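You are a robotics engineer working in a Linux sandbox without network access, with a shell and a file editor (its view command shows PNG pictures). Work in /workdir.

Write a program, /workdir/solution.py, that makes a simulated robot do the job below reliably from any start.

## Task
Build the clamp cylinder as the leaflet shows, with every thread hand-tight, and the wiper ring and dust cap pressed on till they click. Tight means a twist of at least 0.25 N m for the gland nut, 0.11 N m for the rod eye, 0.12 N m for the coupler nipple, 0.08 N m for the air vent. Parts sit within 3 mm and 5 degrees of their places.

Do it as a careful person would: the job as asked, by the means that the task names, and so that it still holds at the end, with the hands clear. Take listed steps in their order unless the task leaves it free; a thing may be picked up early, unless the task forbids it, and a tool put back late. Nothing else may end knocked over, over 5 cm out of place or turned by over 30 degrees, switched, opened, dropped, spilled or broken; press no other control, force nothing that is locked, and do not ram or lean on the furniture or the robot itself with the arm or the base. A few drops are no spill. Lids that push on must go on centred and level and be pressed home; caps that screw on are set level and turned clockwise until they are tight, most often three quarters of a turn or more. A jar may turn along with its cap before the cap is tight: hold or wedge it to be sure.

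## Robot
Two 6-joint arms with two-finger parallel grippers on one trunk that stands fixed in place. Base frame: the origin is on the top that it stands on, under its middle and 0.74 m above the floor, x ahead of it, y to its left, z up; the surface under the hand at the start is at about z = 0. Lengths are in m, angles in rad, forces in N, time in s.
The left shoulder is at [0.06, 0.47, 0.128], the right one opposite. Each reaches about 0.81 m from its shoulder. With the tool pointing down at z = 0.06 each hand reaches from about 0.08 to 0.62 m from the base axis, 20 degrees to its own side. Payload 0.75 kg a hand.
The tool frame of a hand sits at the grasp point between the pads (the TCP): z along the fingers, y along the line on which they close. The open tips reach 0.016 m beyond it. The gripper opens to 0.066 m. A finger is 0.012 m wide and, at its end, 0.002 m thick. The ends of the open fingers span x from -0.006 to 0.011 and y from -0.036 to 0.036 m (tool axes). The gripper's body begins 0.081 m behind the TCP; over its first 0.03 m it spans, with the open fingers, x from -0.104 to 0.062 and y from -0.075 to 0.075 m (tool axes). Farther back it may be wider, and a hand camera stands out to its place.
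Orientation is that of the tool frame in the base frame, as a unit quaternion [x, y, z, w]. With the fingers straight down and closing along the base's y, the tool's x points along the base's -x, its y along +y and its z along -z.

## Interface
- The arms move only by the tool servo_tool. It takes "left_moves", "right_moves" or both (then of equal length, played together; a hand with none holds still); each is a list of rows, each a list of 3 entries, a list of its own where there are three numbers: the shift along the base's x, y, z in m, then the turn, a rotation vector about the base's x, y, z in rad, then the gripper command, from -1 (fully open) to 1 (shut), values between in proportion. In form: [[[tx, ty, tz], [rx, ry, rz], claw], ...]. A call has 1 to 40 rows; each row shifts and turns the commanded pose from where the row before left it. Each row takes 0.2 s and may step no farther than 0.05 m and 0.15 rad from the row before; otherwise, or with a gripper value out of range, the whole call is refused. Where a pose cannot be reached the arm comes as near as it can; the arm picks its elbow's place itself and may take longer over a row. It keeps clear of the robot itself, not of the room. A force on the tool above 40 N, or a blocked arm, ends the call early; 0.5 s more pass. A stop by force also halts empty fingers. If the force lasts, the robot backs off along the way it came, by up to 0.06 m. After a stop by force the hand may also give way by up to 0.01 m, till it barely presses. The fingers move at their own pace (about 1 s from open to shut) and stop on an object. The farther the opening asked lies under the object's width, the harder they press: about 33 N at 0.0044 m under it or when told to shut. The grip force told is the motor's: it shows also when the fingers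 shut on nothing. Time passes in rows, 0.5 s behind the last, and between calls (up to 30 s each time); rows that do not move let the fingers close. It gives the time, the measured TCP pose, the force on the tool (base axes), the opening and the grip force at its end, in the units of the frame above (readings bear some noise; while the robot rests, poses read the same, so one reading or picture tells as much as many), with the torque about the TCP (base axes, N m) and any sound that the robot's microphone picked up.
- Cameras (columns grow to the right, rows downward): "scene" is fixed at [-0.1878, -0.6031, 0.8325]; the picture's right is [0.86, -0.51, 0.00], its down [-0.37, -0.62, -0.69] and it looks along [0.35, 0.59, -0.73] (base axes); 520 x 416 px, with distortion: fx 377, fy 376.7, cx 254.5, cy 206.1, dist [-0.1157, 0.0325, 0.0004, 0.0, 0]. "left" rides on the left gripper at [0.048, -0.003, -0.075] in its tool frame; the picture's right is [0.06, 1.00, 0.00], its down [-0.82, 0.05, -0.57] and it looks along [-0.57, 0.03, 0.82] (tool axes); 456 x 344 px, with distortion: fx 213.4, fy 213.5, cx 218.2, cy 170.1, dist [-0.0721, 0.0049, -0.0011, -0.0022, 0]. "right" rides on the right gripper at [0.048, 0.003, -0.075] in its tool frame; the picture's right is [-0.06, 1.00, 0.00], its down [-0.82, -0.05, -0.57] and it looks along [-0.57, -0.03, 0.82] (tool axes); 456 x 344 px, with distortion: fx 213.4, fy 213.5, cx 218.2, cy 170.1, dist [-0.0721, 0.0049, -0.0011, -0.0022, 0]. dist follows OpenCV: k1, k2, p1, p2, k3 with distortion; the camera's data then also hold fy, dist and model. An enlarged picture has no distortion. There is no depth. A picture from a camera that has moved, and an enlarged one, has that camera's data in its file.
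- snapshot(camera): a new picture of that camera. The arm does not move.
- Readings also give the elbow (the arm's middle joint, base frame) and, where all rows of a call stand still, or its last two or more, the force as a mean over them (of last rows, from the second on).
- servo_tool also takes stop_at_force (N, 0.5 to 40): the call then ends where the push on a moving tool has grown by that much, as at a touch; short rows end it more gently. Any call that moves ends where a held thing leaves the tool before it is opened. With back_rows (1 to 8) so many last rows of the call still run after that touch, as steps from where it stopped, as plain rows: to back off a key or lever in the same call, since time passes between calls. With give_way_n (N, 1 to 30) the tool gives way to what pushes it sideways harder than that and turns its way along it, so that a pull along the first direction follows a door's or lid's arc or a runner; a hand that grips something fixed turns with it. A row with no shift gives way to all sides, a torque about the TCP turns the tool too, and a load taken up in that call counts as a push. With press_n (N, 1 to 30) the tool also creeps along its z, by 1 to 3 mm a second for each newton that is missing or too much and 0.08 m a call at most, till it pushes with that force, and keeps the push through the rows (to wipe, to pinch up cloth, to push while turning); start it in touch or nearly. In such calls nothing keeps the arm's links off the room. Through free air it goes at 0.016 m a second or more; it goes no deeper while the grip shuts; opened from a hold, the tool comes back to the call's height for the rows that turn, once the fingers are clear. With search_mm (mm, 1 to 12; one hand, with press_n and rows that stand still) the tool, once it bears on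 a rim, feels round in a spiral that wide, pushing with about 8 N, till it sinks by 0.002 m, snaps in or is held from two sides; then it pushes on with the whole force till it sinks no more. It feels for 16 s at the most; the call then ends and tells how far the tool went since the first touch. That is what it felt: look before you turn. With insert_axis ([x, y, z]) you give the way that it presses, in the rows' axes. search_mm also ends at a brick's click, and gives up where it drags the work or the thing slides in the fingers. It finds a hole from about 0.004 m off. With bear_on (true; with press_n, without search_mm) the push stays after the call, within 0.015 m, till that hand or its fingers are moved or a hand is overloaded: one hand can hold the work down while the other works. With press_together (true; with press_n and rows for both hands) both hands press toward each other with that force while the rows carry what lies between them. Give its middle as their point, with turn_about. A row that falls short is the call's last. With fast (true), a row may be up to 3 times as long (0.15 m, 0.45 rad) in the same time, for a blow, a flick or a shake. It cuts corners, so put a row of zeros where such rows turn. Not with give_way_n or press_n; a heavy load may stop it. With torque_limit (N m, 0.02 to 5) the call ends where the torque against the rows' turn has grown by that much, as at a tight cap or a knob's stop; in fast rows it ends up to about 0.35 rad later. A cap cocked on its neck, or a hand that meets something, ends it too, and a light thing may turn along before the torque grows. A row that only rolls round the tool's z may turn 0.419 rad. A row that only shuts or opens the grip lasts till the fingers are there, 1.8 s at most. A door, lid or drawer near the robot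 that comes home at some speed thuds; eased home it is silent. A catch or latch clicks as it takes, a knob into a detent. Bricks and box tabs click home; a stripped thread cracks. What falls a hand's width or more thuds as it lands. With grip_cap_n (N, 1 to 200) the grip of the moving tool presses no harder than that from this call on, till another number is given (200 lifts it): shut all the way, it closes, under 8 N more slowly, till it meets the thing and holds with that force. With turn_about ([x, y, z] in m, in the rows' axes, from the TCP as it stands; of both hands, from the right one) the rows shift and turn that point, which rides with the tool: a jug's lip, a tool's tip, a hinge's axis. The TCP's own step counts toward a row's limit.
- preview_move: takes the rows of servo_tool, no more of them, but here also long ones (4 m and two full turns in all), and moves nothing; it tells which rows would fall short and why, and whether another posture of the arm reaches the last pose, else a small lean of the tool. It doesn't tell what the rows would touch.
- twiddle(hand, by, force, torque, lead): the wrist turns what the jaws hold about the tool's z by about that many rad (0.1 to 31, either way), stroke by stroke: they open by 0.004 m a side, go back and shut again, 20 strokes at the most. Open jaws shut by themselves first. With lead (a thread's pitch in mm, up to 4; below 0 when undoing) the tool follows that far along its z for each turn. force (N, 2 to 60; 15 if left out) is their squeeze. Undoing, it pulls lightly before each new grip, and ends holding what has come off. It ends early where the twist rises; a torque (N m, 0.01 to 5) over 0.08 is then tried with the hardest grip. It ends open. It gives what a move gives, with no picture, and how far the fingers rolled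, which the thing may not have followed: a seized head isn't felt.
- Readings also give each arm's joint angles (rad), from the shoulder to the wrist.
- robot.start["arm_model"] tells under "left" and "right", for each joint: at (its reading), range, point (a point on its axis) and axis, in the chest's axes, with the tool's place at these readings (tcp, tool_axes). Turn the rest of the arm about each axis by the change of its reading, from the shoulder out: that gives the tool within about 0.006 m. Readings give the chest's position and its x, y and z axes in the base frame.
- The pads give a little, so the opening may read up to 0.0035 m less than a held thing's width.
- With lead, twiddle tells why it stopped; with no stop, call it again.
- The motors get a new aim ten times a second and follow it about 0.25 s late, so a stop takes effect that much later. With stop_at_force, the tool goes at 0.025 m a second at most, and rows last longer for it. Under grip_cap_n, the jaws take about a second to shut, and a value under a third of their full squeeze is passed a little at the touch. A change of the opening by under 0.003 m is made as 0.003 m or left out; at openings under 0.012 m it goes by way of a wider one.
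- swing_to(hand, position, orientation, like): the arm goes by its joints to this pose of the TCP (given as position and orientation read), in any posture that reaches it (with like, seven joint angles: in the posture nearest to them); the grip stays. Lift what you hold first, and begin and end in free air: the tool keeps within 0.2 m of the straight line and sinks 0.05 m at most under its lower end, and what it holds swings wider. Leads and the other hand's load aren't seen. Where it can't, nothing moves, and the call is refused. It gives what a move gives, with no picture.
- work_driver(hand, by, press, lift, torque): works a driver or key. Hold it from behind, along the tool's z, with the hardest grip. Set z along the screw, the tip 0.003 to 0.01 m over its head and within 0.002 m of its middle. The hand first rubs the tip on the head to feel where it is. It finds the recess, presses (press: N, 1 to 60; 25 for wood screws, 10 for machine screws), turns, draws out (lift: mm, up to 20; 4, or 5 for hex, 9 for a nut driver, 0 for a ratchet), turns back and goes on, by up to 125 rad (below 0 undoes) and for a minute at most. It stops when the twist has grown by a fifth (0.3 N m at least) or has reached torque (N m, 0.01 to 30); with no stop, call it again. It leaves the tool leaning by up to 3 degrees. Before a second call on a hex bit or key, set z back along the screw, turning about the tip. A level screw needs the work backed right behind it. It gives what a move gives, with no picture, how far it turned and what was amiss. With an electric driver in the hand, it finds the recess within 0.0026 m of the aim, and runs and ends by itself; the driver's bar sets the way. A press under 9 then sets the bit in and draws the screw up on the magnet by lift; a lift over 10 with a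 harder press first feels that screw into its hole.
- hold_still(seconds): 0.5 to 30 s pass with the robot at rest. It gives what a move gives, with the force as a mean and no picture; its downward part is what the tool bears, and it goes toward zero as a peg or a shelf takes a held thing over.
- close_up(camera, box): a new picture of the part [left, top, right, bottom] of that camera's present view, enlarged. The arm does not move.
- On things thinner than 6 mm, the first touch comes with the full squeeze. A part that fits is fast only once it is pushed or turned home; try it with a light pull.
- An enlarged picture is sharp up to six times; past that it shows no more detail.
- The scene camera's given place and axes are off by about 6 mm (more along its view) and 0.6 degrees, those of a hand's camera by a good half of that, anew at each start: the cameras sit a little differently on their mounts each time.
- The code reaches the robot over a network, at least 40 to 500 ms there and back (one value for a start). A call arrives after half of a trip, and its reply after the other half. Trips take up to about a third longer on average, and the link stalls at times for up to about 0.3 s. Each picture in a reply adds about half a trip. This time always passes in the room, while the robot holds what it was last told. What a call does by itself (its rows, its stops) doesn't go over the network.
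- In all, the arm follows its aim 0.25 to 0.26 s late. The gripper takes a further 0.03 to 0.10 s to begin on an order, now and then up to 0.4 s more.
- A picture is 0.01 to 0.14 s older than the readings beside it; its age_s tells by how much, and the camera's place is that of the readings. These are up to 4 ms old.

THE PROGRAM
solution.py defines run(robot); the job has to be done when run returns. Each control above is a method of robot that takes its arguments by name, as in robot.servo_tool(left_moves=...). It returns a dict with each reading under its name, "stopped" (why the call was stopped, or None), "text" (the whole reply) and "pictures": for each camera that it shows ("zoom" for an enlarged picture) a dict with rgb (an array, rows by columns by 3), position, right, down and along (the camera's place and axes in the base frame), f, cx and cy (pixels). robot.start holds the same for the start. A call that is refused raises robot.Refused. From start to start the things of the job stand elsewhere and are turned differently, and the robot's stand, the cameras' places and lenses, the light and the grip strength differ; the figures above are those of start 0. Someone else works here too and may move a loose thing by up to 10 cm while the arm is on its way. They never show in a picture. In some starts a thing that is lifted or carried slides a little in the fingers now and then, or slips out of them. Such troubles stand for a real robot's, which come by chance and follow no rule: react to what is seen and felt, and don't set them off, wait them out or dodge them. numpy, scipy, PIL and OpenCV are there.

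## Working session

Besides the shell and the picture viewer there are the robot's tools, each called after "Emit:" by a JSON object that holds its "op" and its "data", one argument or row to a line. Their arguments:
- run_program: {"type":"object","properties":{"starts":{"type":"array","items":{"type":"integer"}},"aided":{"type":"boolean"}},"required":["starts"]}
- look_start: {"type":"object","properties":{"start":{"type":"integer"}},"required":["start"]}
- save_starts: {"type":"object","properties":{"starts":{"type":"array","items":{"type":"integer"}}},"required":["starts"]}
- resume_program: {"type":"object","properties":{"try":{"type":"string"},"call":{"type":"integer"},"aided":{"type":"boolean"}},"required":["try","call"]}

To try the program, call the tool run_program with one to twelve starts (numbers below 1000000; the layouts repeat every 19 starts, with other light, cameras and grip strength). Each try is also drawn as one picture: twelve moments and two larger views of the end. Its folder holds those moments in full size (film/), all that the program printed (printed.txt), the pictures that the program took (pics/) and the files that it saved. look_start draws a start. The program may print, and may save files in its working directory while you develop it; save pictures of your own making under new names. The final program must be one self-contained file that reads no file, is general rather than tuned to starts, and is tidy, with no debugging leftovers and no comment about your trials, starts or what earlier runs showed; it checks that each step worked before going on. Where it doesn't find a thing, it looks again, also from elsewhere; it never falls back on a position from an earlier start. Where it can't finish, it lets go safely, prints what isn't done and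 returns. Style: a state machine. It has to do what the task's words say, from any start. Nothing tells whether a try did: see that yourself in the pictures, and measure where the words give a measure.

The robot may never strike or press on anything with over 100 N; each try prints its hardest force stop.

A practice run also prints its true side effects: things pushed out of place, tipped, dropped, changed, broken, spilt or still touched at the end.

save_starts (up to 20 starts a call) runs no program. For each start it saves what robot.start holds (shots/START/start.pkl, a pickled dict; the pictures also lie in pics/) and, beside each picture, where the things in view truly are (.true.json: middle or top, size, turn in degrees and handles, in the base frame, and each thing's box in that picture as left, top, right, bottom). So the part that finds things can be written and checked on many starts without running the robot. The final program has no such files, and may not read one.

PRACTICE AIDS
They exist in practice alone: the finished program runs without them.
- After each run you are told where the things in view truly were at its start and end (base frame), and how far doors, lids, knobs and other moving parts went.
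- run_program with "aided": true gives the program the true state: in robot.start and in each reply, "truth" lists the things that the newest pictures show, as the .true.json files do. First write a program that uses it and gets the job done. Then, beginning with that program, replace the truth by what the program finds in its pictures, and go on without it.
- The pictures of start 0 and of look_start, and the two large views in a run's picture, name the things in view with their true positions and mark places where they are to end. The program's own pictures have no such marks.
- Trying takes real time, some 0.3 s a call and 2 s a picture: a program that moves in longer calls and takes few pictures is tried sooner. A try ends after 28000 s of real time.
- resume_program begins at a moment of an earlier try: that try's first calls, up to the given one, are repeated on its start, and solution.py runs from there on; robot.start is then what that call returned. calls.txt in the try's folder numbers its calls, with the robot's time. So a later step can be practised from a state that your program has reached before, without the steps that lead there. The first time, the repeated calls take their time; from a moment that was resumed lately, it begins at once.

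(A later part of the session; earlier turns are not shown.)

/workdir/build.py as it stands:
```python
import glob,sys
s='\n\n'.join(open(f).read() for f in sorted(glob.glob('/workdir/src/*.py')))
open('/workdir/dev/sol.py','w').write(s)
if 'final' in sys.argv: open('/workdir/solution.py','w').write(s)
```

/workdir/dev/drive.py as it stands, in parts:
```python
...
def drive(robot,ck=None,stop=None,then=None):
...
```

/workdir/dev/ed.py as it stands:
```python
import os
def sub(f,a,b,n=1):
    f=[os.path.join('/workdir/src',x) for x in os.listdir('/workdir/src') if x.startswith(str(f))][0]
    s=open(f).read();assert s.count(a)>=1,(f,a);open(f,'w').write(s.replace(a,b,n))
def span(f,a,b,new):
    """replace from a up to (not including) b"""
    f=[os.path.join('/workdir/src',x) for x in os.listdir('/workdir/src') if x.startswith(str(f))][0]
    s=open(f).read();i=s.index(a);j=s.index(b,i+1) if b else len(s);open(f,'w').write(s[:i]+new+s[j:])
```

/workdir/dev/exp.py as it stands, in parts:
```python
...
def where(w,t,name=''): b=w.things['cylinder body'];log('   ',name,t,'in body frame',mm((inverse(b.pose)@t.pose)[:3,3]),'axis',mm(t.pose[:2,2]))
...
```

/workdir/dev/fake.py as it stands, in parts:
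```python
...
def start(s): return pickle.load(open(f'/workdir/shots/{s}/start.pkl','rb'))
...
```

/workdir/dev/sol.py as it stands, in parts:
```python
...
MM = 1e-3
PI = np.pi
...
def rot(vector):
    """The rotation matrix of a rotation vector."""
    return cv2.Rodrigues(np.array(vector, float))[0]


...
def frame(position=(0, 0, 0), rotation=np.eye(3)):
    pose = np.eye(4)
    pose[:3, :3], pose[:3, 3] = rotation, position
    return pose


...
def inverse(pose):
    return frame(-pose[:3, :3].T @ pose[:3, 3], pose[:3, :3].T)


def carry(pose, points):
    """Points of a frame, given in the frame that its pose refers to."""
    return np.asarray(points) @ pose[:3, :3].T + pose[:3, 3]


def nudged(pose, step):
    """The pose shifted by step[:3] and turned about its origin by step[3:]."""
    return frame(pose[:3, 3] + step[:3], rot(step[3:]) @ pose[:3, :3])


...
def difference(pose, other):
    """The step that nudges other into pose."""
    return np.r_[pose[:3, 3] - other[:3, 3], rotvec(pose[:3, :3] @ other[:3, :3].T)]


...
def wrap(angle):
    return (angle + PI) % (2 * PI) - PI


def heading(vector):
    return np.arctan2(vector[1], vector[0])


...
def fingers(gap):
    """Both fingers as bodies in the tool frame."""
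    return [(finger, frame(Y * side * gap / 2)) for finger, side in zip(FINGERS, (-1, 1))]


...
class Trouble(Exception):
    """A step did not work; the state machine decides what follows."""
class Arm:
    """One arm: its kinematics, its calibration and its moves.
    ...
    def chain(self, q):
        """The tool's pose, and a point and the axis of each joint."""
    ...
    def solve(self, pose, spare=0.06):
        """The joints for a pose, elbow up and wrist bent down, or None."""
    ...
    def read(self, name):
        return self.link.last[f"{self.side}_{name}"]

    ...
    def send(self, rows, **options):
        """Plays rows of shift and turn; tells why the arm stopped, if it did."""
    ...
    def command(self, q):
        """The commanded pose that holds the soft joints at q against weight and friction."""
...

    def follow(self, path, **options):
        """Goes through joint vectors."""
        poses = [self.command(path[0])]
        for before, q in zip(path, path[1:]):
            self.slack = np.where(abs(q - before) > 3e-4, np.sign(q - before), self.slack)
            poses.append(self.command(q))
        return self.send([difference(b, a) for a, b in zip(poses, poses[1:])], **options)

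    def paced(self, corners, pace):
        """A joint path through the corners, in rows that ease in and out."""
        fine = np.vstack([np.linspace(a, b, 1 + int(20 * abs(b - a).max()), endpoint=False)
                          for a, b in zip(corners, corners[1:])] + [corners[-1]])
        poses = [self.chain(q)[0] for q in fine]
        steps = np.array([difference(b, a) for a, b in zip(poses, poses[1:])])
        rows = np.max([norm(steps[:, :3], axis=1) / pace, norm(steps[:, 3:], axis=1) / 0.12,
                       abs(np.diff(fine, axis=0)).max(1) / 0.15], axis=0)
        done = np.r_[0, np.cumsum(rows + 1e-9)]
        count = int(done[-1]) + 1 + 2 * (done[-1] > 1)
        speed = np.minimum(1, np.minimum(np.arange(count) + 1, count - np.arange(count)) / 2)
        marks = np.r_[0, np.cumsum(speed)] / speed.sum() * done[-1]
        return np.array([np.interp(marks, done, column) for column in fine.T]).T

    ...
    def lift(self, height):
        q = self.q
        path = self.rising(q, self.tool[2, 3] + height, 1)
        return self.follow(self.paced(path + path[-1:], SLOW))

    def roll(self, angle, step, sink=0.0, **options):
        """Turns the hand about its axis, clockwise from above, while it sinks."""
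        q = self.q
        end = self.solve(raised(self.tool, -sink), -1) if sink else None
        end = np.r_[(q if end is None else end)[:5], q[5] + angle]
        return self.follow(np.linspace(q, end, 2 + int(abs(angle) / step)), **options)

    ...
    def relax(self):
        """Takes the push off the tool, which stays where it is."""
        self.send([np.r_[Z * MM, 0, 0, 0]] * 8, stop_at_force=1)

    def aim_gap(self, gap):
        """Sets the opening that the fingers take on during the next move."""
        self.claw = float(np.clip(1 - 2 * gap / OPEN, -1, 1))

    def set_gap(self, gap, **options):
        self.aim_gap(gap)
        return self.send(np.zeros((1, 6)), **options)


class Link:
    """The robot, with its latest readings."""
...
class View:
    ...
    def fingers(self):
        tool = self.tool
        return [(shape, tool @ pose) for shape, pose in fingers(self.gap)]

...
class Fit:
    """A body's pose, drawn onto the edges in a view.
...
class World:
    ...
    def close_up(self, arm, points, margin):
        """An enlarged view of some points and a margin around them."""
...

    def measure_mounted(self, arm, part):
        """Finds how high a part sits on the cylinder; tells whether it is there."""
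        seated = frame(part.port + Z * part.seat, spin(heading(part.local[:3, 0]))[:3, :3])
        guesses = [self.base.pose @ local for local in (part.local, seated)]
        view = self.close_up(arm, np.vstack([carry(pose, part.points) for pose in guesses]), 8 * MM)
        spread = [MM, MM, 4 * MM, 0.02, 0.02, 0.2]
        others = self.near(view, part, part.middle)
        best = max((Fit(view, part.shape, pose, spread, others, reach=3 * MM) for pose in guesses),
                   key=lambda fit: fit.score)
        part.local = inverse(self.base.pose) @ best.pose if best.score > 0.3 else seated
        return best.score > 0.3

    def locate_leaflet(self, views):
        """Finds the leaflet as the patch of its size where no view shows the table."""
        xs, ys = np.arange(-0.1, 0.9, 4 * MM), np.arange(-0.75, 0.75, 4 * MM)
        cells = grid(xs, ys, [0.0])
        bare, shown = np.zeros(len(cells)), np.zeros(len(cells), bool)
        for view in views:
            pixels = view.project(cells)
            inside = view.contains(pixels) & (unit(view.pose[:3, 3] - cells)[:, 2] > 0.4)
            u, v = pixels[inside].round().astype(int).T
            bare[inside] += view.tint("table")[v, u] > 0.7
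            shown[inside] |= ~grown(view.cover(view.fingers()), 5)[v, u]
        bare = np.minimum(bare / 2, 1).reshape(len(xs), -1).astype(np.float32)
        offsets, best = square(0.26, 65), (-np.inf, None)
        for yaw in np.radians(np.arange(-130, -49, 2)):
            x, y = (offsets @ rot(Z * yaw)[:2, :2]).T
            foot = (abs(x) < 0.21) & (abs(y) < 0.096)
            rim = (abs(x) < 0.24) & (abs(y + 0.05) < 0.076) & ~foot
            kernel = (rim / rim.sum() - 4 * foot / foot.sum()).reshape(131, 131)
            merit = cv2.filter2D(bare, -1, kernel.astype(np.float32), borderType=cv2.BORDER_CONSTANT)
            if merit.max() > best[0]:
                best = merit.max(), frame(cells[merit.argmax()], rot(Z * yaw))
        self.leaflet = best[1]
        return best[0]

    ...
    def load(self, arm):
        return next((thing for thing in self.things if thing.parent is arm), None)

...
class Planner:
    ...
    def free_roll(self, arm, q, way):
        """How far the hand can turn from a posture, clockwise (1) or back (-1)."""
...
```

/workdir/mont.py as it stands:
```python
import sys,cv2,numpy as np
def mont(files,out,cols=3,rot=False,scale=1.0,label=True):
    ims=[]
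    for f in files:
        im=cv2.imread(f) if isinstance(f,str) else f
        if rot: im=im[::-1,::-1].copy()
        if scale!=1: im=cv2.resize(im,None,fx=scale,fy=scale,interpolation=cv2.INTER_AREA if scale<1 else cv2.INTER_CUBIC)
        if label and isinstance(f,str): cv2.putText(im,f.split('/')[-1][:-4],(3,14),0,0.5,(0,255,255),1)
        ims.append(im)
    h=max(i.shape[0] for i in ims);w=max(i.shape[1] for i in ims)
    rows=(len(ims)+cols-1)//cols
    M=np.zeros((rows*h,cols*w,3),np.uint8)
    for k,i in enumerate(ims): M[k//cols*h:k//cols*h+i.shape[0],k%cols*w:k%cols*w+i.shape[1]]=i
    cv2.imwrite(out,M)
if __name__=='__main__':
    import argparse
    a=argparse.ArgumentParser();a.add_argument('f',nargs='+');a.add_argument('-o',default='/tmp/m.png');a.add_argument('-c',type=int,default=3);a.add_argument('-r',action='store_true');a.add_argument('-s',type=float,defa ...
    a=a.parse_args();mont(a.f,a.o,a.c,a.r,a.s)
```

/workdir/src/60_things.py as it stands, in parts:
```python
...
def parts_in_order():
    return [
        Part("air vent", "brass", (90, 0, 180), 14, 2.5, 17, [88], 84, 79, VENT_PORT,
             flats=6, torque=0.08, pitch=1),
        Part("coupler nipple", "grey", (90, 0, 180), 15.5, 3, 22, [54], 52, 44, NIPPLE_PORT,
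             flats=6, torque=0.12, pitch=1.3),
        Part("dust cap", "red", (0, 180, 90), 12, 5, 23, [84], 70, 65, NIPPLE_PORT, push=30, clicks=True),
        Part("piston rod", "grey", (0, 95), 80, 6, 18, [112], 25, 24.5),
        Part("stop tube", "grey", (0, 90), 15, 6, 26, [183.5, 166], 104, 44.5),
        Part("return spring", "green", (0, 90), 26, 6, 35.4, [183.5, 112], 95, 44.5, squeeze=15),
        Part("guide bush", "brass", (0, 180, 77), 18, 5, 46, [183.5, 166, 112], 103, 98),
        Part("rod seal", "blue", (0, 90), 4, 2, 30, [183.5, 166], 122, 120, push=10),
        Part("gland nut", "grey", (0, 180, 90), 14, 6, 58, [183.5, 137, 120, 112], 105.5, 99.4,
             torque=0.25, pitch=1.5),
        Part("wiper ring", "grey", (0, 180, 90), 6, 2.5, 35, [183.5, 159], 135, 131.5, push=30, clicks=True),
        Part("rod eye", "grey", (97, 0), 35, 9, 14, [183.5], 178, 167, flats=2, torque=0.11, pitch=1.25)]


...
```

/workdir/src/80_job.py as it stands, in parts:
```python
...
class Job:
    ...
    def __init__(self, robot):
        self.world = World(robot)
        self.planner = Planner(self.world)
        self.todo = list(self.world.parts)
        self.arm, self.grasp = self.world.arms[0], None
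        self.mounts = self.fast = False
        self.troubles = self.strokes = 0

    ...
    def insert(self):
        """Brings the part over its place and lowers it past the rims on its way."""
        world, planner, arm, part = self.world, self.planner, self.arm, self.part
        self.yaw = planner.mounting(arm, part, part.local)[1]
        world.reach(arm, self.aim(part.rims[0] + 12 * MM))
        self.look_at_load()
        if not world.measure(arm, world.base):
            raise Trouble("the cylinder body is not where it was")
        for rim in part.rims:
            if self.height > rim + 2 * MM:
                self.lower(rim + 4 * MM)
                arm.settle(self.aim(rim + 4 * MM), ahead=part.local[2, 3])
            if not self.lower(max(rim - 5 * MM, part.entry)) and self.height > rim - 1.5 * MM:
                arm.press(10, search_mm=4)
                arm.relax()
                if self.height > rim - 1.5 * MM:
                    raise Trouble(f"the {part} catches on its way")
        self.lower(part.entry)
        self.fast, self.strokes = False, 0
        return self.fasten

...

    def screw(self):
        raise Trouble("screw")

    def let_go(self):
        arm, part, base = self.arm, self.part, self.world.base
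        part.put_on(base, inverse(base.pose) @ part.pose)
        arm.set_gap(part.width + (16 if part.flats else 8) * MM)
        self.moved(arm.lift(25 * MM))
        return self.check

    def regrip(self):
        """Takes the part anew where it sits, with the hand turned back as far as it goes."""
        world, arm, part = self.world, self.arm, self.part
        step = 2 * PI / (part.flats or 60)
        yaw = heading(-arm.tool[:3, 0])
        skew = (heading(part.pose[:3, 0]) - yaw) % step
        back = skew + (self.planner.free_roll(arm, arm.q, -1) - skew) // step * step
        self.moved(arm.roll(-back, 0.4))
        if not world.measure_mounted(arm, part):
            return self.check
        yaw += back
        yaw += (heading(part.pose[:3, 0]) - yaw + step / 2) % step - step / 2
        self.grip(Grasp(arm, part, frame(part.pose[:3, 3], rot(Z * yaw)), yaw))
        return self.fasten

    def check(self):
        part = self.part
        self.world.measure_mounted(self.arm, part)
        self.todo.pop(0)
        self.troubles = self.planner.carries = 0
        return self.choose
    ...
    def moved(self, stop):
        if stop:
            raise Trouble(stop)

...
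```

```bash
cd /workdir/runs/036_start18; grep -v "servo r 1 " dbg.txt | cut -c1-170 | head -70; grep -A1 FINE dbg.txt | grep -v '^--' | paste - - | awk '{print $2,$3,$4,"|",$(NF-9),$(NF-8),$(NF-7),$(NF-2),$(NF-1),$NF}' | tr '\n' ';'; tail -4 dbg.txt
```

```text
   100 t172 servo r 15 {'press_n': 3} [176.3 -50.2 114. ] F 2 3 7 Tz 0.07 roll -0.88 gap 15.7 33   
   101 t176 servo r 15 {'press_n': 3} [176.3 -50.2 113.8] F 3 3 6 Tz 0.1 roll 1.115 gap 15.7 33   
   102 t180 servo r 14 {'press_n': 3} [176.3 -50.3 113.5] F 3 1 3 Tz 0.09 roll 2.95 gap 15.7 33   
STROKE [(83.7, 0.07), (83.4, 0.1), (83.3, 0.09)]
   103 t181 servo r 8 {'stop_at_force': 1} [176.3 -50.2 113.4] F -0 1 0 Tz -0.02 roll 2.951 gap 15.7 33 stopped in row 6 (right hand): the force on the tool changed by as
== let_go air vent call 103 t181 [174.1 -38.4  83.1] tilt 0.5
   105 t184 servo r 6  [175.5 -52.  132.6] F -0 -0 -4 Tz 0.04 roll 2.951 gap 32.8 0   
== regrip air vent call 105 t184 [174.1 -38.4  83.1] tilt 0.5
   106 t188 servo r 14  [178.1 -49.6 139.2] F 2 4 -1 Tz -0.05 roll -2.276 gap 32.8 0   
   107 MOUNTED air vent True e [0.72, 0.72] n [150, 150] [-60.1  -0.2  82.9] axis [   4.9    3.4 1000. ] change [ -0.5  -0.   -0.2 -10.1  -1.3  -0.3]
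   108 t189 servo r 2  [174.4 -51.6 123.5] F 2 7 0 Tz -0.1 roll -2.286 gap 32.8 0   
     settled True [-0.3  0.6  8.9  7.2  0.7  6. ] -> [ 0.4  0.3  0.6  2.5 -5.2 -4.7] in 1
   112 t197 servo r 21  [175.6 -49.4 109.1] F 4 8 6 Tz 0.04 roll -0.281 gap 15.7 33   
   113 t202 servo r 21  [177.2 -52.  108.8] F 2 3 6 Tz 0.11 roll 1.719 gap 15.7 33   
   114 t205 servo r 13  [175.5 -53.1 108.3] F 3 2 6 Tz 0.07 roll 2.955 gap 15.7 33   
STROKE [(82.8, 0.04), (82.5, 0.11), (82.1, 0.07)]
== let_go air vent call 114 t205 [173.2 -38.9  82.1] tilt 0.3
   116 t208 servo r 6  [174.6 -52.4 129.1] F 0 -1 -4 Tz 0.05 roll 2.962 gap 32.8 0   
== regrip air vent call 116 t208 [173.2 -38.9  82.1] tilt 0.3
   117 t212 servo r 14  [175.5 -48.6 134.4] F 2 8 0 Tz -0.05 roll -2.267 gap 32.8 0   
   118 MOUNTED air vent True e [0.74, 0.74] n [149, 149] [-60.1  -1.2  82.3] axis [   4.8    3.7 1000. ] change [ 0.1 -0.2  0.2 -1.9 -0.2 -3.8]
   119 t213 servo r 2  [173.1 -54.2 124.8] F 0 3 1 Tz -0.07 roll -2.297 gap 32.8 0   
   120 t214 servo r 2  [174.8 -51.3 120.1] F 0 1 2 Tz 0.03 roll -2.283 gap 32.8 0   
     settled True [-0.1  0.3  8.5  9.2 -1.5  0. ] -> [-0.2  0.2  0.5  0.5  0.  -1.4] in 1
   123 t221 servo r 21  [175.5 -50.  109.6] F 1 5 6 Tz 0.06 roll -0.293 gap 15.7 33   
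   124 t226 servo r 21  [177.3 -52.8 109.1] F 1 4 7 Tz 0.11 roll 1.707 gap 15.7 33   
   125 t229 servo r 13  [175.4 -53.6 109.2] F -1 -1 3 Tz 0.06 roll 2.946 gap 15.7 33   
STROKE [(81.8, 0.06), (81.5, 0.11), (81.4, 0.06)]
== let_go air vent call 125 t229 [172.9 -39.1  81.4] tilt 1.4
   127 t232 servo r 6  [175.9 -53.  128.7] F 1 1 -4 Tz 0.02 roll 2.951 gap 32.8 0   
== regrip air vent call 127 t232 [172.9 -39.1  81.4] tilt 1.4
   128 t235 servo r 14  [177.4 -51.  133.7] F 2 5 0 Tz -0.06 roll -2.276 gap 32.8 0   
   129 MOUNTED air vent True e [0.72, 0.44] n [150, 150] [-60.3  -1.8  81.6] axis [ 11.3   1.6 999.9] change [  0.2  -0.5   0.1  -7.4 -11.6 -10.6]
   130 t237 servo r 2  [173.3 -52.8 127.4] F 1 2 2 Tz 0.04 roll -2.274 gap 32.8 0   
   131 t238 servo r 2  [173.3 -51.2 117. ] F -1 0 2 Tz 0.07 roll -2.265 gap 32.8 0   
     settled True [-1.3  0.8  6.2 -0.2 -1.3  3.2] -> [-0.8  0.2 -0.2 -2.9  4.9 -2.3] in 1
   134 t242 servo r 6  [174.3 -51.7 109.2] F 0 1 2 Tz 0.1 roll -1.78 gap 15.7 33   
   135 t244 servo r 6  [174.6 -51.3 109.1] F -0 2 -0 Tz 0.12 roll -1.279 gap 15.7 33   
   136 t246 servo r 6  [175.1 -50.9 109. ] F 0 3 1 Tz 0.12 roll -0.784 gap 15.7 33   
   137 t248 servo r 6  [175.9 -50.6 108.9] F 0 6 8 Tz 0.11 roll -0.284 gap 15.7 33   
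   138 t249 servo r 6  [176.3 -50.8 108.9] F 2 6 8 Tz 0.11 roll 0.209 gap 15.7 33   
   139 t251 servo r 6  [176.7 -51.2 108.8] F 2 8 6 Tz 0.13 roll 0.707 gap 16.0 33   
   140 t253 servo r 6  [176.9 -51.8 108.6] F 1 5 6 Tz 0.09 roll 1.206 gap 16.0 33   
   141 t255 servo r 6  [176.8 -52.3 108.4] F 2 5 6 Tz 0.11 roll 1.702 gap 15.7 33   
   142 t257 servo r 6  [176.4 -52.7 108.3] F 1 3 7 Tz 0.1 roll 2.204 gap 15.7 33   
   143 t259 servo r 6  [176.  -53.  108.3] F 1 4 6 Tz 0.12 roll 2.704 gap 16.0 33   
   144 t260 servo r 3  [175.7 -53.  108.2] F -0 1 4 Tz 0.12 roll 2.95 gap 16.0 34   
STROKE [(81.5, 0.1), (81.3, 0.12), (81.2, 0.12), (81.1, 0.11), (81.2, 0.11), (81.0, 0.13), (80.8, 0.09), (80.6, 0.11), (80.5, 0.1), (80.5, 0.12), (80.4, 0.12)]
== let_go air vent call 144 t260 [172.7 -39.5  80.4] tilt 2.4
   146 t263 servo r 6  [174.9 -54.6 126.7] F -0 0 -3 Tz 0.08 roll 2.955 gap 32.8 0   
== regrip air vent call 146 t263 [172.7 -39.5  80.4] tilt 2.4
   147 t266 servo r 14  [177.2 -52.5 132.6] F 0 2 -1 Tz -0.07 roll -2.262 gap 32.8 0   
   148 MOUNTED air vent True e [0.71, 0.51] n [161, 154] [-60.3  -1.8  81.2] axis [ 18.3   7.7 999.8] change [  0.2  -0.1   0.8 -10.5 -23.7  -4.7]
   149 t268 servo r 2  [174.  -51.7 127.4] F 0 -0 3 Tz 0.01 roll -2.267 gap 32.8 0   
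   150 t269 servo r 2  [174.3 -52.  116.1] F 1 1 2 Tz 0.05 roll -2.258 gap 32.8 0   
     settled True [-0.3  0.   5.7  8.3 -1.7  6.2] -> [-0.7 -0.3 -0.3 -6.5 -2.9 -3.5] in 1
   153 t273 servo r 6  [173.5 -51.7 108.3] F 2 1 1 Tz 0.13 roll -1.752 gap 15.7 33   
   154 t275 servo r 6  [173.9 -51.1 108.2] F 2 4 2 Tz 0.12 roll -1.262 gap 15.7 33   
   155 t277 servo r 6  [174.5 -50.6 108.2] F 2 6 5 Tz 0.14 roll -0.763 gap 15.7 33   
   156 t278 servo r 6  [175.5 -50.3 108. ] F 4 6 6 Tz 0.14 roll -0.264 gap 15.7 33   
   157 t280 servo r 6  [176.4 -50.7 107.8] F 4 8 6 Tz 0.12 roll 0.232 gap 15.7 33   
   158 t282 servo r 6  [177.  -51.5 107.7] F 3 6 6 Tz 0.06 roll 0.73 gap 16.0 33   
   159 t284 servo r 6  [177.  -52.2 107.5] F 4 5 7 Tz 0.31 roll 1.215 gap 16.0 33   
STROKE [(81.1, 0.13), (81.0, 0.12), (81.0, 0.14), (80.9, 0.14), (80.7, 0.12), (80.5, 0.06), (80.4, 0.31)]
FINE 1.248 0.23 
FINE 1.279 0.21 
FINE 1.306 0.38 
FINE 1.33 0.49 
FINE 1.358 0.59 
FINE 1.388 0.52 
1.248 0.23 161 | 3 2 2 gap 16.0 33;1.279 0.21 162 | 3 2 3 gap 16.0 33;1.306 0.38 163 | 2 2 3 gap 16.0 33;1.33 0.49 164 | 3 3 4 gap 16.2 34;1.358 0.59 165 | 3 3 5 gap 16.5 33;1.388 0.52 166 | 2 1 4 gap 16.8 33;1.419 0.53 167 | 2 0 4 gap 16.8 33;1.449 0.49 168 | 2 -1 5 gap 17.1 33;1.48 0.51 169 | 1 2 6 gap 17.4 33;1.51 0.49 170 | 1 2 5 gap 17.4 33;1.539 0.47 171 | 2 3 5 gap 17.6 33;1.573 0.43 172 | 1 3 6 gap 17.6 33;1.604 0.39 173 | 2 3 6 gap 17.9 32;1.639 0.4 174 | 2 4 7 gap 17.9 33;1.662 0.41 175 | 2 2 3 gap 17.9 33;1.696 0.36 176 | 2 5 7 gap 17.9 32;1.728 0.36 177 | 2 5 7 gap 18.2 32;1.758 0.35 178 | 3 4 4 gap 18.2 33;1.78 0.33 179 | 2 5 1 gap 17.4 33;1.819 0.15 180 | 2 7 6 gap 17.4 33;1.845 0.21 181 | -0 3 3 gap 17.1 33;1.881 0.04 182 | 1 3 3 gap 16.5 34;1.915 0.12 183 | -1 2 3 gap 16.5 33;1.937 0.07 184 | 1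 4 2 gap 16.2 33;1.967 0.09 == | air vent call 80.6] tilt 1.9;== let_go air vent call 184 t305 [166.7 -36.   80.6] tilt 1.9
   185 t306 servo r 1  [171.6 -51.5 107. ] F 1 3 1 Tz 0.06 roll 1.974 gap 33.3 0   
   186 t308 servo r 6  [171.  -53.3 127.5] F -1 -2 -3 Tz 0.02 roll 1.976 gap 33.3 0   
   187 MOUNTED air vent False e [0.14, 0.22] n [149, 149] [-60.   0.  79.] axis [   0.    0. 1000.] change [  7.4   1.   -1.6 -10.2 -31.9   0. ]
```

```bash
cd /workdir/runs/036_start18; sed -n '/ 104 t/,/ 113 t/p' dbg.txt | cut -c1-150; python3 /workdir/mont.py v_*.png -c 5 -s 0.7 -o /tmp/a.png
```

```text
   104 t182 servo r 1  [175.9 -50.1 113.5] F 1 1 1 Tz -0.01 roll 2.951 gap 32.8 0   
   105 t184 servo r 6  [175.5 -52.  132.6] F -0 -0 -4 Tz 0.04 roll 2.951 gap 32.8 0   
== regrip air vent call 105 t184 [174.1 -38.4  83.1] tilt 0.5
   106 t188 servo r 14  [178.1 -49.6 139.2] F 2 4 -1 Tz -0.05 roll -2.276 gap 32.8 0   
   107 MOUNTED air vent True e [0.72, 0.72] n [150, 150] [-60.1  -0.2  82.9] axis [   4.9    3.4 1000. ] change [ -0.5  -0.   -0.2 -10.1  -1.3  -0.3]
   108 t189 servo r 2  [174.4 -51.6 123.5] F 2 7 0 Tz -0.1 roll -2.286 gap 32.8 0   
   109 t190 servo r 1  [175.1 -49.9 121. ] F 1 1 2 Tz 0.04 roll -2.286 gap 32.8 0   
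   110 t191 servo r 1  [175.9 -50.4 112.8] F 1 2 3 Tz 0.05 roll -2.272 gap 32.8 0   
     settled True [-0.3  0.6  8.9  7.2  0.7  6. ] -> [ 0.4  0.3  0.6  2.5 -5.2 -4.7] in 1
   111 t192 servo r 1 {'grip_cap_n': 200} [174.6 -51.6 109.3] F -1 -4 -0 Tz 0.02 roll -2.272 gap 15.7 32   
   112 t197 servo r 21  [175.6 -49.4 109.1] F 4 8 6 Tz 0.04 roll -0.281 gap 15.7 33   
   113 t202 servo r 21  [177.2 -52.  108.8] F 2 3 6 Tz 0.11 roll 1.719 gap 15.7 33   
```

View /tmp/a.png

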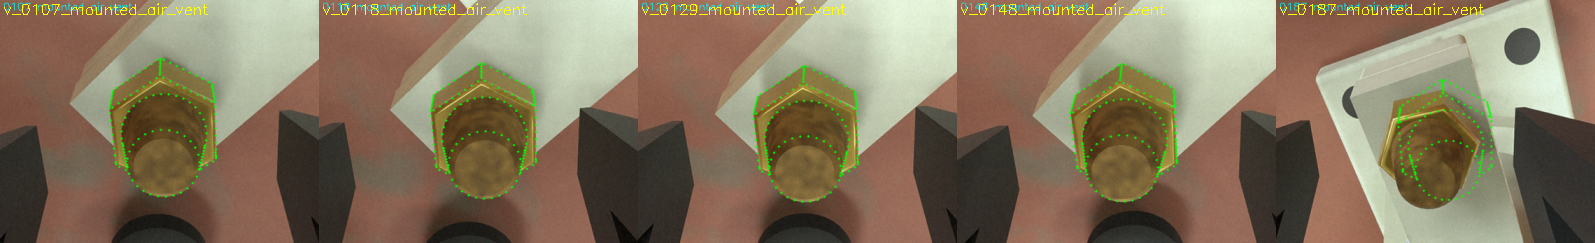

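```bash
cd /workdir/dev && cat > t27.py <<'E'
from lab import *
import sys
def rows(ds,side):
    L=load(ds[0]);lk=Link(types.SimpleNamespace(start=L[0][3]));a=Arm(lk,side)
    for d in ds[1:]:
        M=load(d);L=L[:int(d_n[d])+1]+M[1:]
    C=None;out=[]
    for n,name,arg,r in L:
        lk.last.update(r)
        if C is None: C=a.command(a.q)
        if name!='servo_tool' or side+'_moves' not in arg: continue
        mv=arg[side+'_moves']
        if r['stopped'] or 'press_n' in arg: C=None;out.append(None);continue
        for m in mv: C=nudged(C,np.r_[m[0],m[1]])
        q=a.q;qc=a.solve(C,-1);q0=a.solve(a.command(q),-1)
        if qc is None or q0 is None: continue
        T,P,A=a.chain(q);J=np.c_[np.cross(A,T[:3,3]-P),A]
        tau=J@np.r_[a.read('ft_force'),a.read('ft_torque')]
        out.append((n,len(mv),wrap(qc-q0),tau,a.gap,q))
    return out
d_n={}
if __name__=='__main__':
  for ds,side in((['../runs/034_start18'],'right'),(['../runs/034_start13'],'right'),(['../runs/034_start13'],'left'),(['../runs/015_start10'],'right')):
    R=[r for r in rows(ds,side) if r]
    E=np.array([r[2] for r in R]);T=np.array([r[3] for r in R])
    print(ds,side,len(R))
    for i in range(6):
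        k,b=np.polyfit(T[:,i],E[:,i],1);print('  j',i,'K %.0f'%(-1/k),'bias mrad %.1f'%(b*1e3),'std e %.1f'%(E[:,i].std()*1e3),'resid %.2f'%((E[:,i]-k*T[:,i]-b).std()*1e3),'tau std %.2f'%T[:,i].std())
E
python3 t27.py
```

```text
['../runs/034_start18'] right 35
  j 0 K 91 bias mrad -0.6 std e 5.0 resid 4.01 tau std 0.27
  j 1 K 202 bias mrad 4.5 std e 10.3 resid 9.76 tau std 0.65
  j 2 K 183 bias mrad 0.0 std e 8.3 resid 4.86 tau std 1.23
  j 3 K 2550 bias mrad -0.4 std e 3.1 resid 3.09 tau std 0.15
  j 4 K -2778 bias mrad 2.7 std e 4.5 resid 4.53 tau std 0.72
  j 5 K 11 bias mrad 0.9 std e 6.5 resid 4.16 tau std 0.06
['../runs/034_start13'] right 39
  j 0 K 110 bias mrad -0.2 std e 6.2 resid 5.69 tau std 0.28
  j 1 K 220 bias mrad 2.2 std e 9.5 resid 8.70 tau std 0.81
  j 2 K 192 bias mrad -5.3 std e 11.6 resid 9.81 tau std 1.17
  j 3 K -149 bias mrad 0.4 std e 5.5 resid 5.39 tau std 0.18
  j 4 K 1819 bias mrad 7.5 std e 5.9 resid 5.89 tau std 0.78
  j 5 K 12 bias mrad -0.2 std e 6.1 resid 3.83 tau std 0.06
['../runs/034_start13'] left 11
  j 0 K 90 bias mrad -0.2 std e 7.2 resid 5.70 tau std 0.40
  j 1 K -55 bias mrad -1.7 std e 12.2 resid 5.22 tau std 0.61
  j 2 K 152 bias mrad -7.5 std e 12.8 resid 3.87 tau std 1.85
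  j 3 K 67 bias mrad 0.6 std e 4.2 resid 3.63 tau std 0.14
  j 4 K -556 bias mrad 4.7 std e 4.9 resid 4.43 tau std 1.13
  j 5 K 9 bias mrad -2.1 std e 8.7 resid 5.71 tau std 0.06
['../runs/015_start10'] right 12
  j 0 K 220 bias mrad 1.3 std e 7.8 resid 7.61 tau std 0.35
  j 1 K -91 bias mrad -3.2 std e 11.2 resid 10.01 tau std 0.46
  j 2 K 180 bias mrad -4.7 std e 10.2 resid 5.36 tau std 1.58
  j 3 K -65 bias mrad -0.2 std e 5.4 resid 5.08 tau std 0.13
  j 4 K 1767 bias mrad 3.3 std e 3.8 resid 3.76 tau std 1.08
  j 5 K 9 bias mrad 1.6 std e 8.3 resid 5.15 tau std 0.06
```

```bash
cd /workdir/dev && cat > t28.py <<'E'
from lab import *
import glob
D=[]
for d in sorted(glob.glob('../runs/0[123]*')):
    if not glob.glob(d+'/log.pkl'): continue
    try: L=load(d)
    except Exception as e: continue
    if 'arm_model' not in L[0][3]: L[0][3].update({k:v for k,v in start(int(d.split('start')[1])).items() if k in('arm_model',)})
    s0=start(int(d.split('start')[1]));lk=Link(types.SimpleNamespace(start=s0));A={s:Arm(lk,s) for s in('left','right')};prev={}
    for n,name,arg,r in L:
        lk.last.update(r)
        if name!='servo_tool': continue
        side='left' if 'left_moves' in arg else 'right';a=A[side];mv=np.array([np.r_[m[0],m[1]] for m in arg[side+'_moves']])
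        q=a.q;T,P,Ax=a.chain(q);F=np.array(a.read('ft_force'));M=np.array(a.read('ft_torque'));J=np.c_[np.cross(Ax,T[:3,3]-P),Ax]
        cur=(q,J[:,:3]@F,np.cross(Ax,P[3]-P)@F,J[:,3:]@M,a.gap,a.read('grip_force'))
        if side in prev and not r['stopped'] and len(arg)==1 and abs(mv[:,3:]).sum()<.1 and abs(mv[:,:3]).sum()<.05:
            p=prev[side];dq=np.linalg.solve(J.T,mv.sum(0));D.append((dq-(q-p[0]),cur[1]-p[1],cur[2]-p[2],cur[3]-p[3]))
        prev[side]=cur
D=np.array(D);print(len(D))
for i in range(6):
    for nm,cols in(('tcp',[1]),('wrist',[2]),('tcp+M',[1,3]),('M',[3]),('all',[1,2,3])):
        Xm=D[:,cols,i];y=D[:,0,i];ok=np.ones(len(y),bool)
        for _ in range(4):
            k=np.linalg.lstsq(Xm[ok],y[ok],rcond=None)[0];e=y-Xm@k;ok=abs(e)<3*1.5*np.median(abs(e))
        print(i,nm,'mrad/Nm',(k*1e3).round(1),'resid %.2f of %.2f'%(1.48e3*np.median(abs(e)),1.48e3*np.median(abs(y))),end=' | ')
    print()
E
python3 t28.py
```

```text
1085
0 tcp mrad/Nm [-0.1] resid 0.70 of 0.69 | 0 wrist mrad/Nm [-0.1] resid 0.70 of 0.69 | 0 tcp+M mrad/Nm [-0.1  0.8] resid 0.72 of 0.69 | 0 M mrad/Nm [0.8] resid 0.73 of 0.69 | 0 all mrad/Nm [ 0.  -0.1  0.8] resid 0.72 of 0.69 | 
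1 tcp mrad/Nm [-0.3] resid 2.31 of 2.41 | 1 wrist mrad/Nm [-2.2] resid 2.77 of 2.41 | 1 tcp+M mrad/Nm [-0.4 -1.9] resid 2.40 of 2.41 | 1 M mrad/Nm [1.5] resid 2.35 of 2.41 | 1 all mrad/Nm [-0.2 -2.2  1.4] resid 2.81 of 2.41 | 
2 tcp mrad/Nm [-1.5] resid 4.97 of 4.45 | 2 wrist mrad/Nm [-4.7] resid 4.83 of 4.45 | 2 tcp+M mrad/Nm [-1.5  1.5] resid 5.01 of 4.45 | 2 M mrad/Nm [19.1] resid 4.87 of 4.45 | 2 all mrad/Nm [ 0.7 -6.4 -4.1] resid 4.57 of 4.45 | 
3 tcp mrad/Nm [-0.2] resid 0.31 of 0.32 | 3 wrist mrad/Nm [0.] resid 0.32 of 0.32 | 3 tcp+M mrad/Nm [-0.2 -0.1] resid 0.31 of 0.32 | 3 M mrad/Nm [0.1] resid 0.32 of 0.32 | 3 all mrad/Nm [-0.2  0.  -0.1] resid 0.31 of 0.32 | 
4 tcp mrad/Nm [-1.6] resid 3.63 of 3.78 | 4 wrist mrad/Nm [0.] resid 3.78 of 3.78 | 4 tcp+M mrad/Nm [ -2.  -12.1] resid 3.50 of 3.78 | 4 M mrad/Nm [3.7] resid 3.85 of 3.78 | 4 all mrad/Nm [ -2.    0.  -12.1] resid 3.50 of 3.78 | 
5 tcp mrad/Nm [-1.8409e+15] resid 1.46 of 1.47 | 5 wrist mrad/Nm [0.] resid 1.47 of 1.47 | 5 tcp+M mrad/Nm [  0.  -13.7] resid 1.42 of 1.47 | 5 M mrad/Nm [-13.7] resid 1.42 of 1.47 | 5 all mrad/Nm [  0.    0.  -13.7] resid 1.42 of 1.47 | 
```

```bash
cd /workdir/dev && python3 - <<'E'
from ed import *
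span(40,'    def follow(self','    def paced(','''    def follow(self, path, **options):
        """Goes through joint vectors."""
        poses = [self.command(path[0])]
        for before, q in zip(path, path[1:]):
            self.slack = np.where(abs(q - before) > 3e-4, np.sign(q - before), self.slack)
            poses.append(self.command(q))
        stop = self.send([difference(b, a) for a, b in zip(poses, poses[1:])], **options)
        if not stop:
            crept = np.clip(self.slack - (self.q - path[-1]) / self.DEAD_BAND, -1, 1)
            self.slack = np.where(np.ptp(path, axis=0) < 3e-3, crept, self.slack)
        return stop

''')
sub(40,'''        self.aim_gap(gap)
        return self.send(np.zeros((1, 6)), **options)
''','''        """Moves the fingers.  That shakes the joints, so no pull is left on them first."""
        q = self.q
        pulling, self.slack = self.command(q), np.zeros(6)
        self.aim_gap(gap)
        return self.send([difference(self.command(q), pulling), np.zeros(6)], **options)
''')
span(65,'    def measure_mounted','    def locate_leaflet','''    def measure_mounted(self, arm, part):
        """Finds how high a part sits on its way to its seat; tells whether it is there."""
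        height, yaw = part.local[2, 3], heading(part.local[:3, 0])
        heights = [height] + list(np.arange(part.seat, max(height, part.entry) + 5 * MM, 5 * MM))
        yaws = yaw + np.arange(0, 2 * PI / part.flats - 0.1, 0.26) if part.flats else [yaw]
        guesses = [self.base.pose @ frame(part.port + Z * height, rot(Z * yaw))
                   for yaw in yaws for height in heights]
        view = self.close_up(arm, np.vstack([carry(pose, part.points) for pose in guesses]), 8 * MM)
        others, best = self.near(view, part, part.middle), None
        for guess in guesses:
            fit = Fit(view, part.shape, guess, [MM, MM, 3 * MM, 0.02, 0.02, 0.2], others, reach=3 * MM)
            if best is None or fit.score > best.score:
                best = fit
            if best.score > 0.55:
                break
        if best.score > 0.3:
            part.local = inverse(self.base.pose) @ best.pose
        return best.score > 0.3

''')
span(80,'    def screw(self):','    def let_go','''    def screw(self):
        """One stroke of the hand: brisk while the seat is far, slow near it, and at last by feel."""
        arm, part = self.arm, self.part
        end = arm.q[5] + self.planner.free_roll(arm, arm.q, 1) - 0.1
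        near = arm.q[5] + (self.height - part.seat - 0.8 * MM) / part.pitch * 2 * PI
        pressed = part.push or self.idle
        while arm.q[5] < end - 0.1 and not self.fast:
            brisk = arm.q[5] < near - 0.3
            angle = (min(near, end) if brisk else end) - arm.q[5]
            options = {"press_n": max(3, part.push / (2 if brisk else 1))} if pressed else {}
            sink = 0 if pressed else angle / 2 / PI * part.pitch
            stop = arm.roll(angle, 0.14 if brisk else 0.06, sink, torque_limit=0.08 + part.torque / 2, **options)
            if stop:
                self.fast = self.tighten(options)
        if pressed:
            arm.relax()
        self.idle = False
        return self.let_go

    def tighten(self, options):
        """Turns on in small steps; tells whether the twist rose to well over what is asked."""
        arm, enough = self.arm, 0.14 + 1.7 * self.part.torque
        for _ in range(10):
            twist = arm.twist
            self.moved(arm.roll(0.03, 0.1, **options))
            if min(twist + 0.08, arm.twist) > enough:
                return True
        return False

''')
sub(80,"self.fast, self.strokes = False, 0","self.fast, self.idle, self.strokes = False, True, 0")
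sub(80,"self.mounts = self.fast = False","self.mounts = self.fast = self.idle = False")
sub(80,'''        self.moved(arm.lift(25 * MM))
        return self.check
''','''        self.moved(arm.lift(25 * MM))
        self.strokes += 1
        if self.strokes > 20:
            raise Trouble(f"the {part} does not go home")
        return self.regrip if part.torque and not self.fast else self.check
''')
sub(60,"[88], 84, 79","[88], 84, 80.4")
sub(60,"[54], 52, 44","[54], 48, 44")
sub(60,"[183.5], 178, 167, flats=2, torque=0.11","[183.5], 174, 167, flats=2, push=24, torque=0.11")
E
cd ..; python3 build.py; cat > solution.py <<'E'
import sys; sys.path.insert(0,'/workdir/dev')
from drive import *
def run(robot):
    drive(robot,'034_start18/93',lambda j,nm: nm=='choose' and j.part.name=='piston rod')
E
```

```text
(no output)
```

Emit:
{"op": "resume_program", "data": {
  "try": "034_start18",
  "call": 93
}}

```text
start 18: the program ran to its end; ended at 502 s after 177 calls; force stops 0; side effects: none; picture: runs/037_start18/film.png
truly, at the start (base frame, m): cylinder body middle [0.237, -0.069, 0.056], turned -25.0 degrees; piston rod middle [0.085, 0.034, 0.08], turned 169.0 degrees; stop tube middle [0.286, 0.18, 0.015], turned -157.0 degrees; return spring middle [0.303, 0.082, 0.027], turned 64.0 degrees; guide bush middle [0.219, 0.198, 0.011], turned -122.0 degrees; rod seal middle [0.179, 0.105, 0.004], turned -89.0 degrees; coupler nipple middle [0.232, 0.107, 0.011], turned -32.0 degrees; air vent middle [0.255, -0.388, 0.009], turned 174.0 degrees; dust cap middle [0.338, -0.187, 0.011], turned 115.0 degrees; gland nut middle [0.145, -0.355, 0.02], turned 26.0 degrees; wiper ring middle [0.09, -0.068, 0.006], turned -103.0 degrees; rod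 eye middle [0.219, -0.215, 0.011], turned 35.0 degrees; leaflet middle [0.483, 0.087, 0.133], turned -80.0 degrees; fitting holder middle [0.1, -0.225, 0.01], turned -90.0 degrees
truly, at the end (base frame, m): cylinder body middle [0.234, -0.07, 0.056], turned -24.0 degrees; piston rod middle [0.085, 0.034, 0.08], turned 169.0 degrees; stop tube middle [0.286, 0.18, 0.015], turned -157.0 degrees; return spring middle [0.303, 0.082, 0.027], turned 64.0 degrees; guide bush middle [0.219, 0.198, 0.011], turned -122.0 degrees; rod seal middle [0.179, 0.105, 0.004], turned -89.0 degrees; coupler nipple middle [0.291, -0.096, 0.063], turned 163.0 degrees; air vent middle [0.169, -0.041, 0.096], turned -28.0 degrees; dust cap middle [0.291, -0.096, 0.076], turned 131.0 degrees; gland nut middle [0.145, -0.355, 0.02], turned 26.0 degrees; wiper ring middle [0.09, -0.068, 0.006], turned -103.0 degrees; rod eye middle [0.219, -0.215, 0.011], turned 35.0 degrees; fitting holder middle [0.1, -0.225, 0.01], turned -90.0 degrees; leaflet middle [0.483, 0.087, 0.133], turned -80.0 degrees
```

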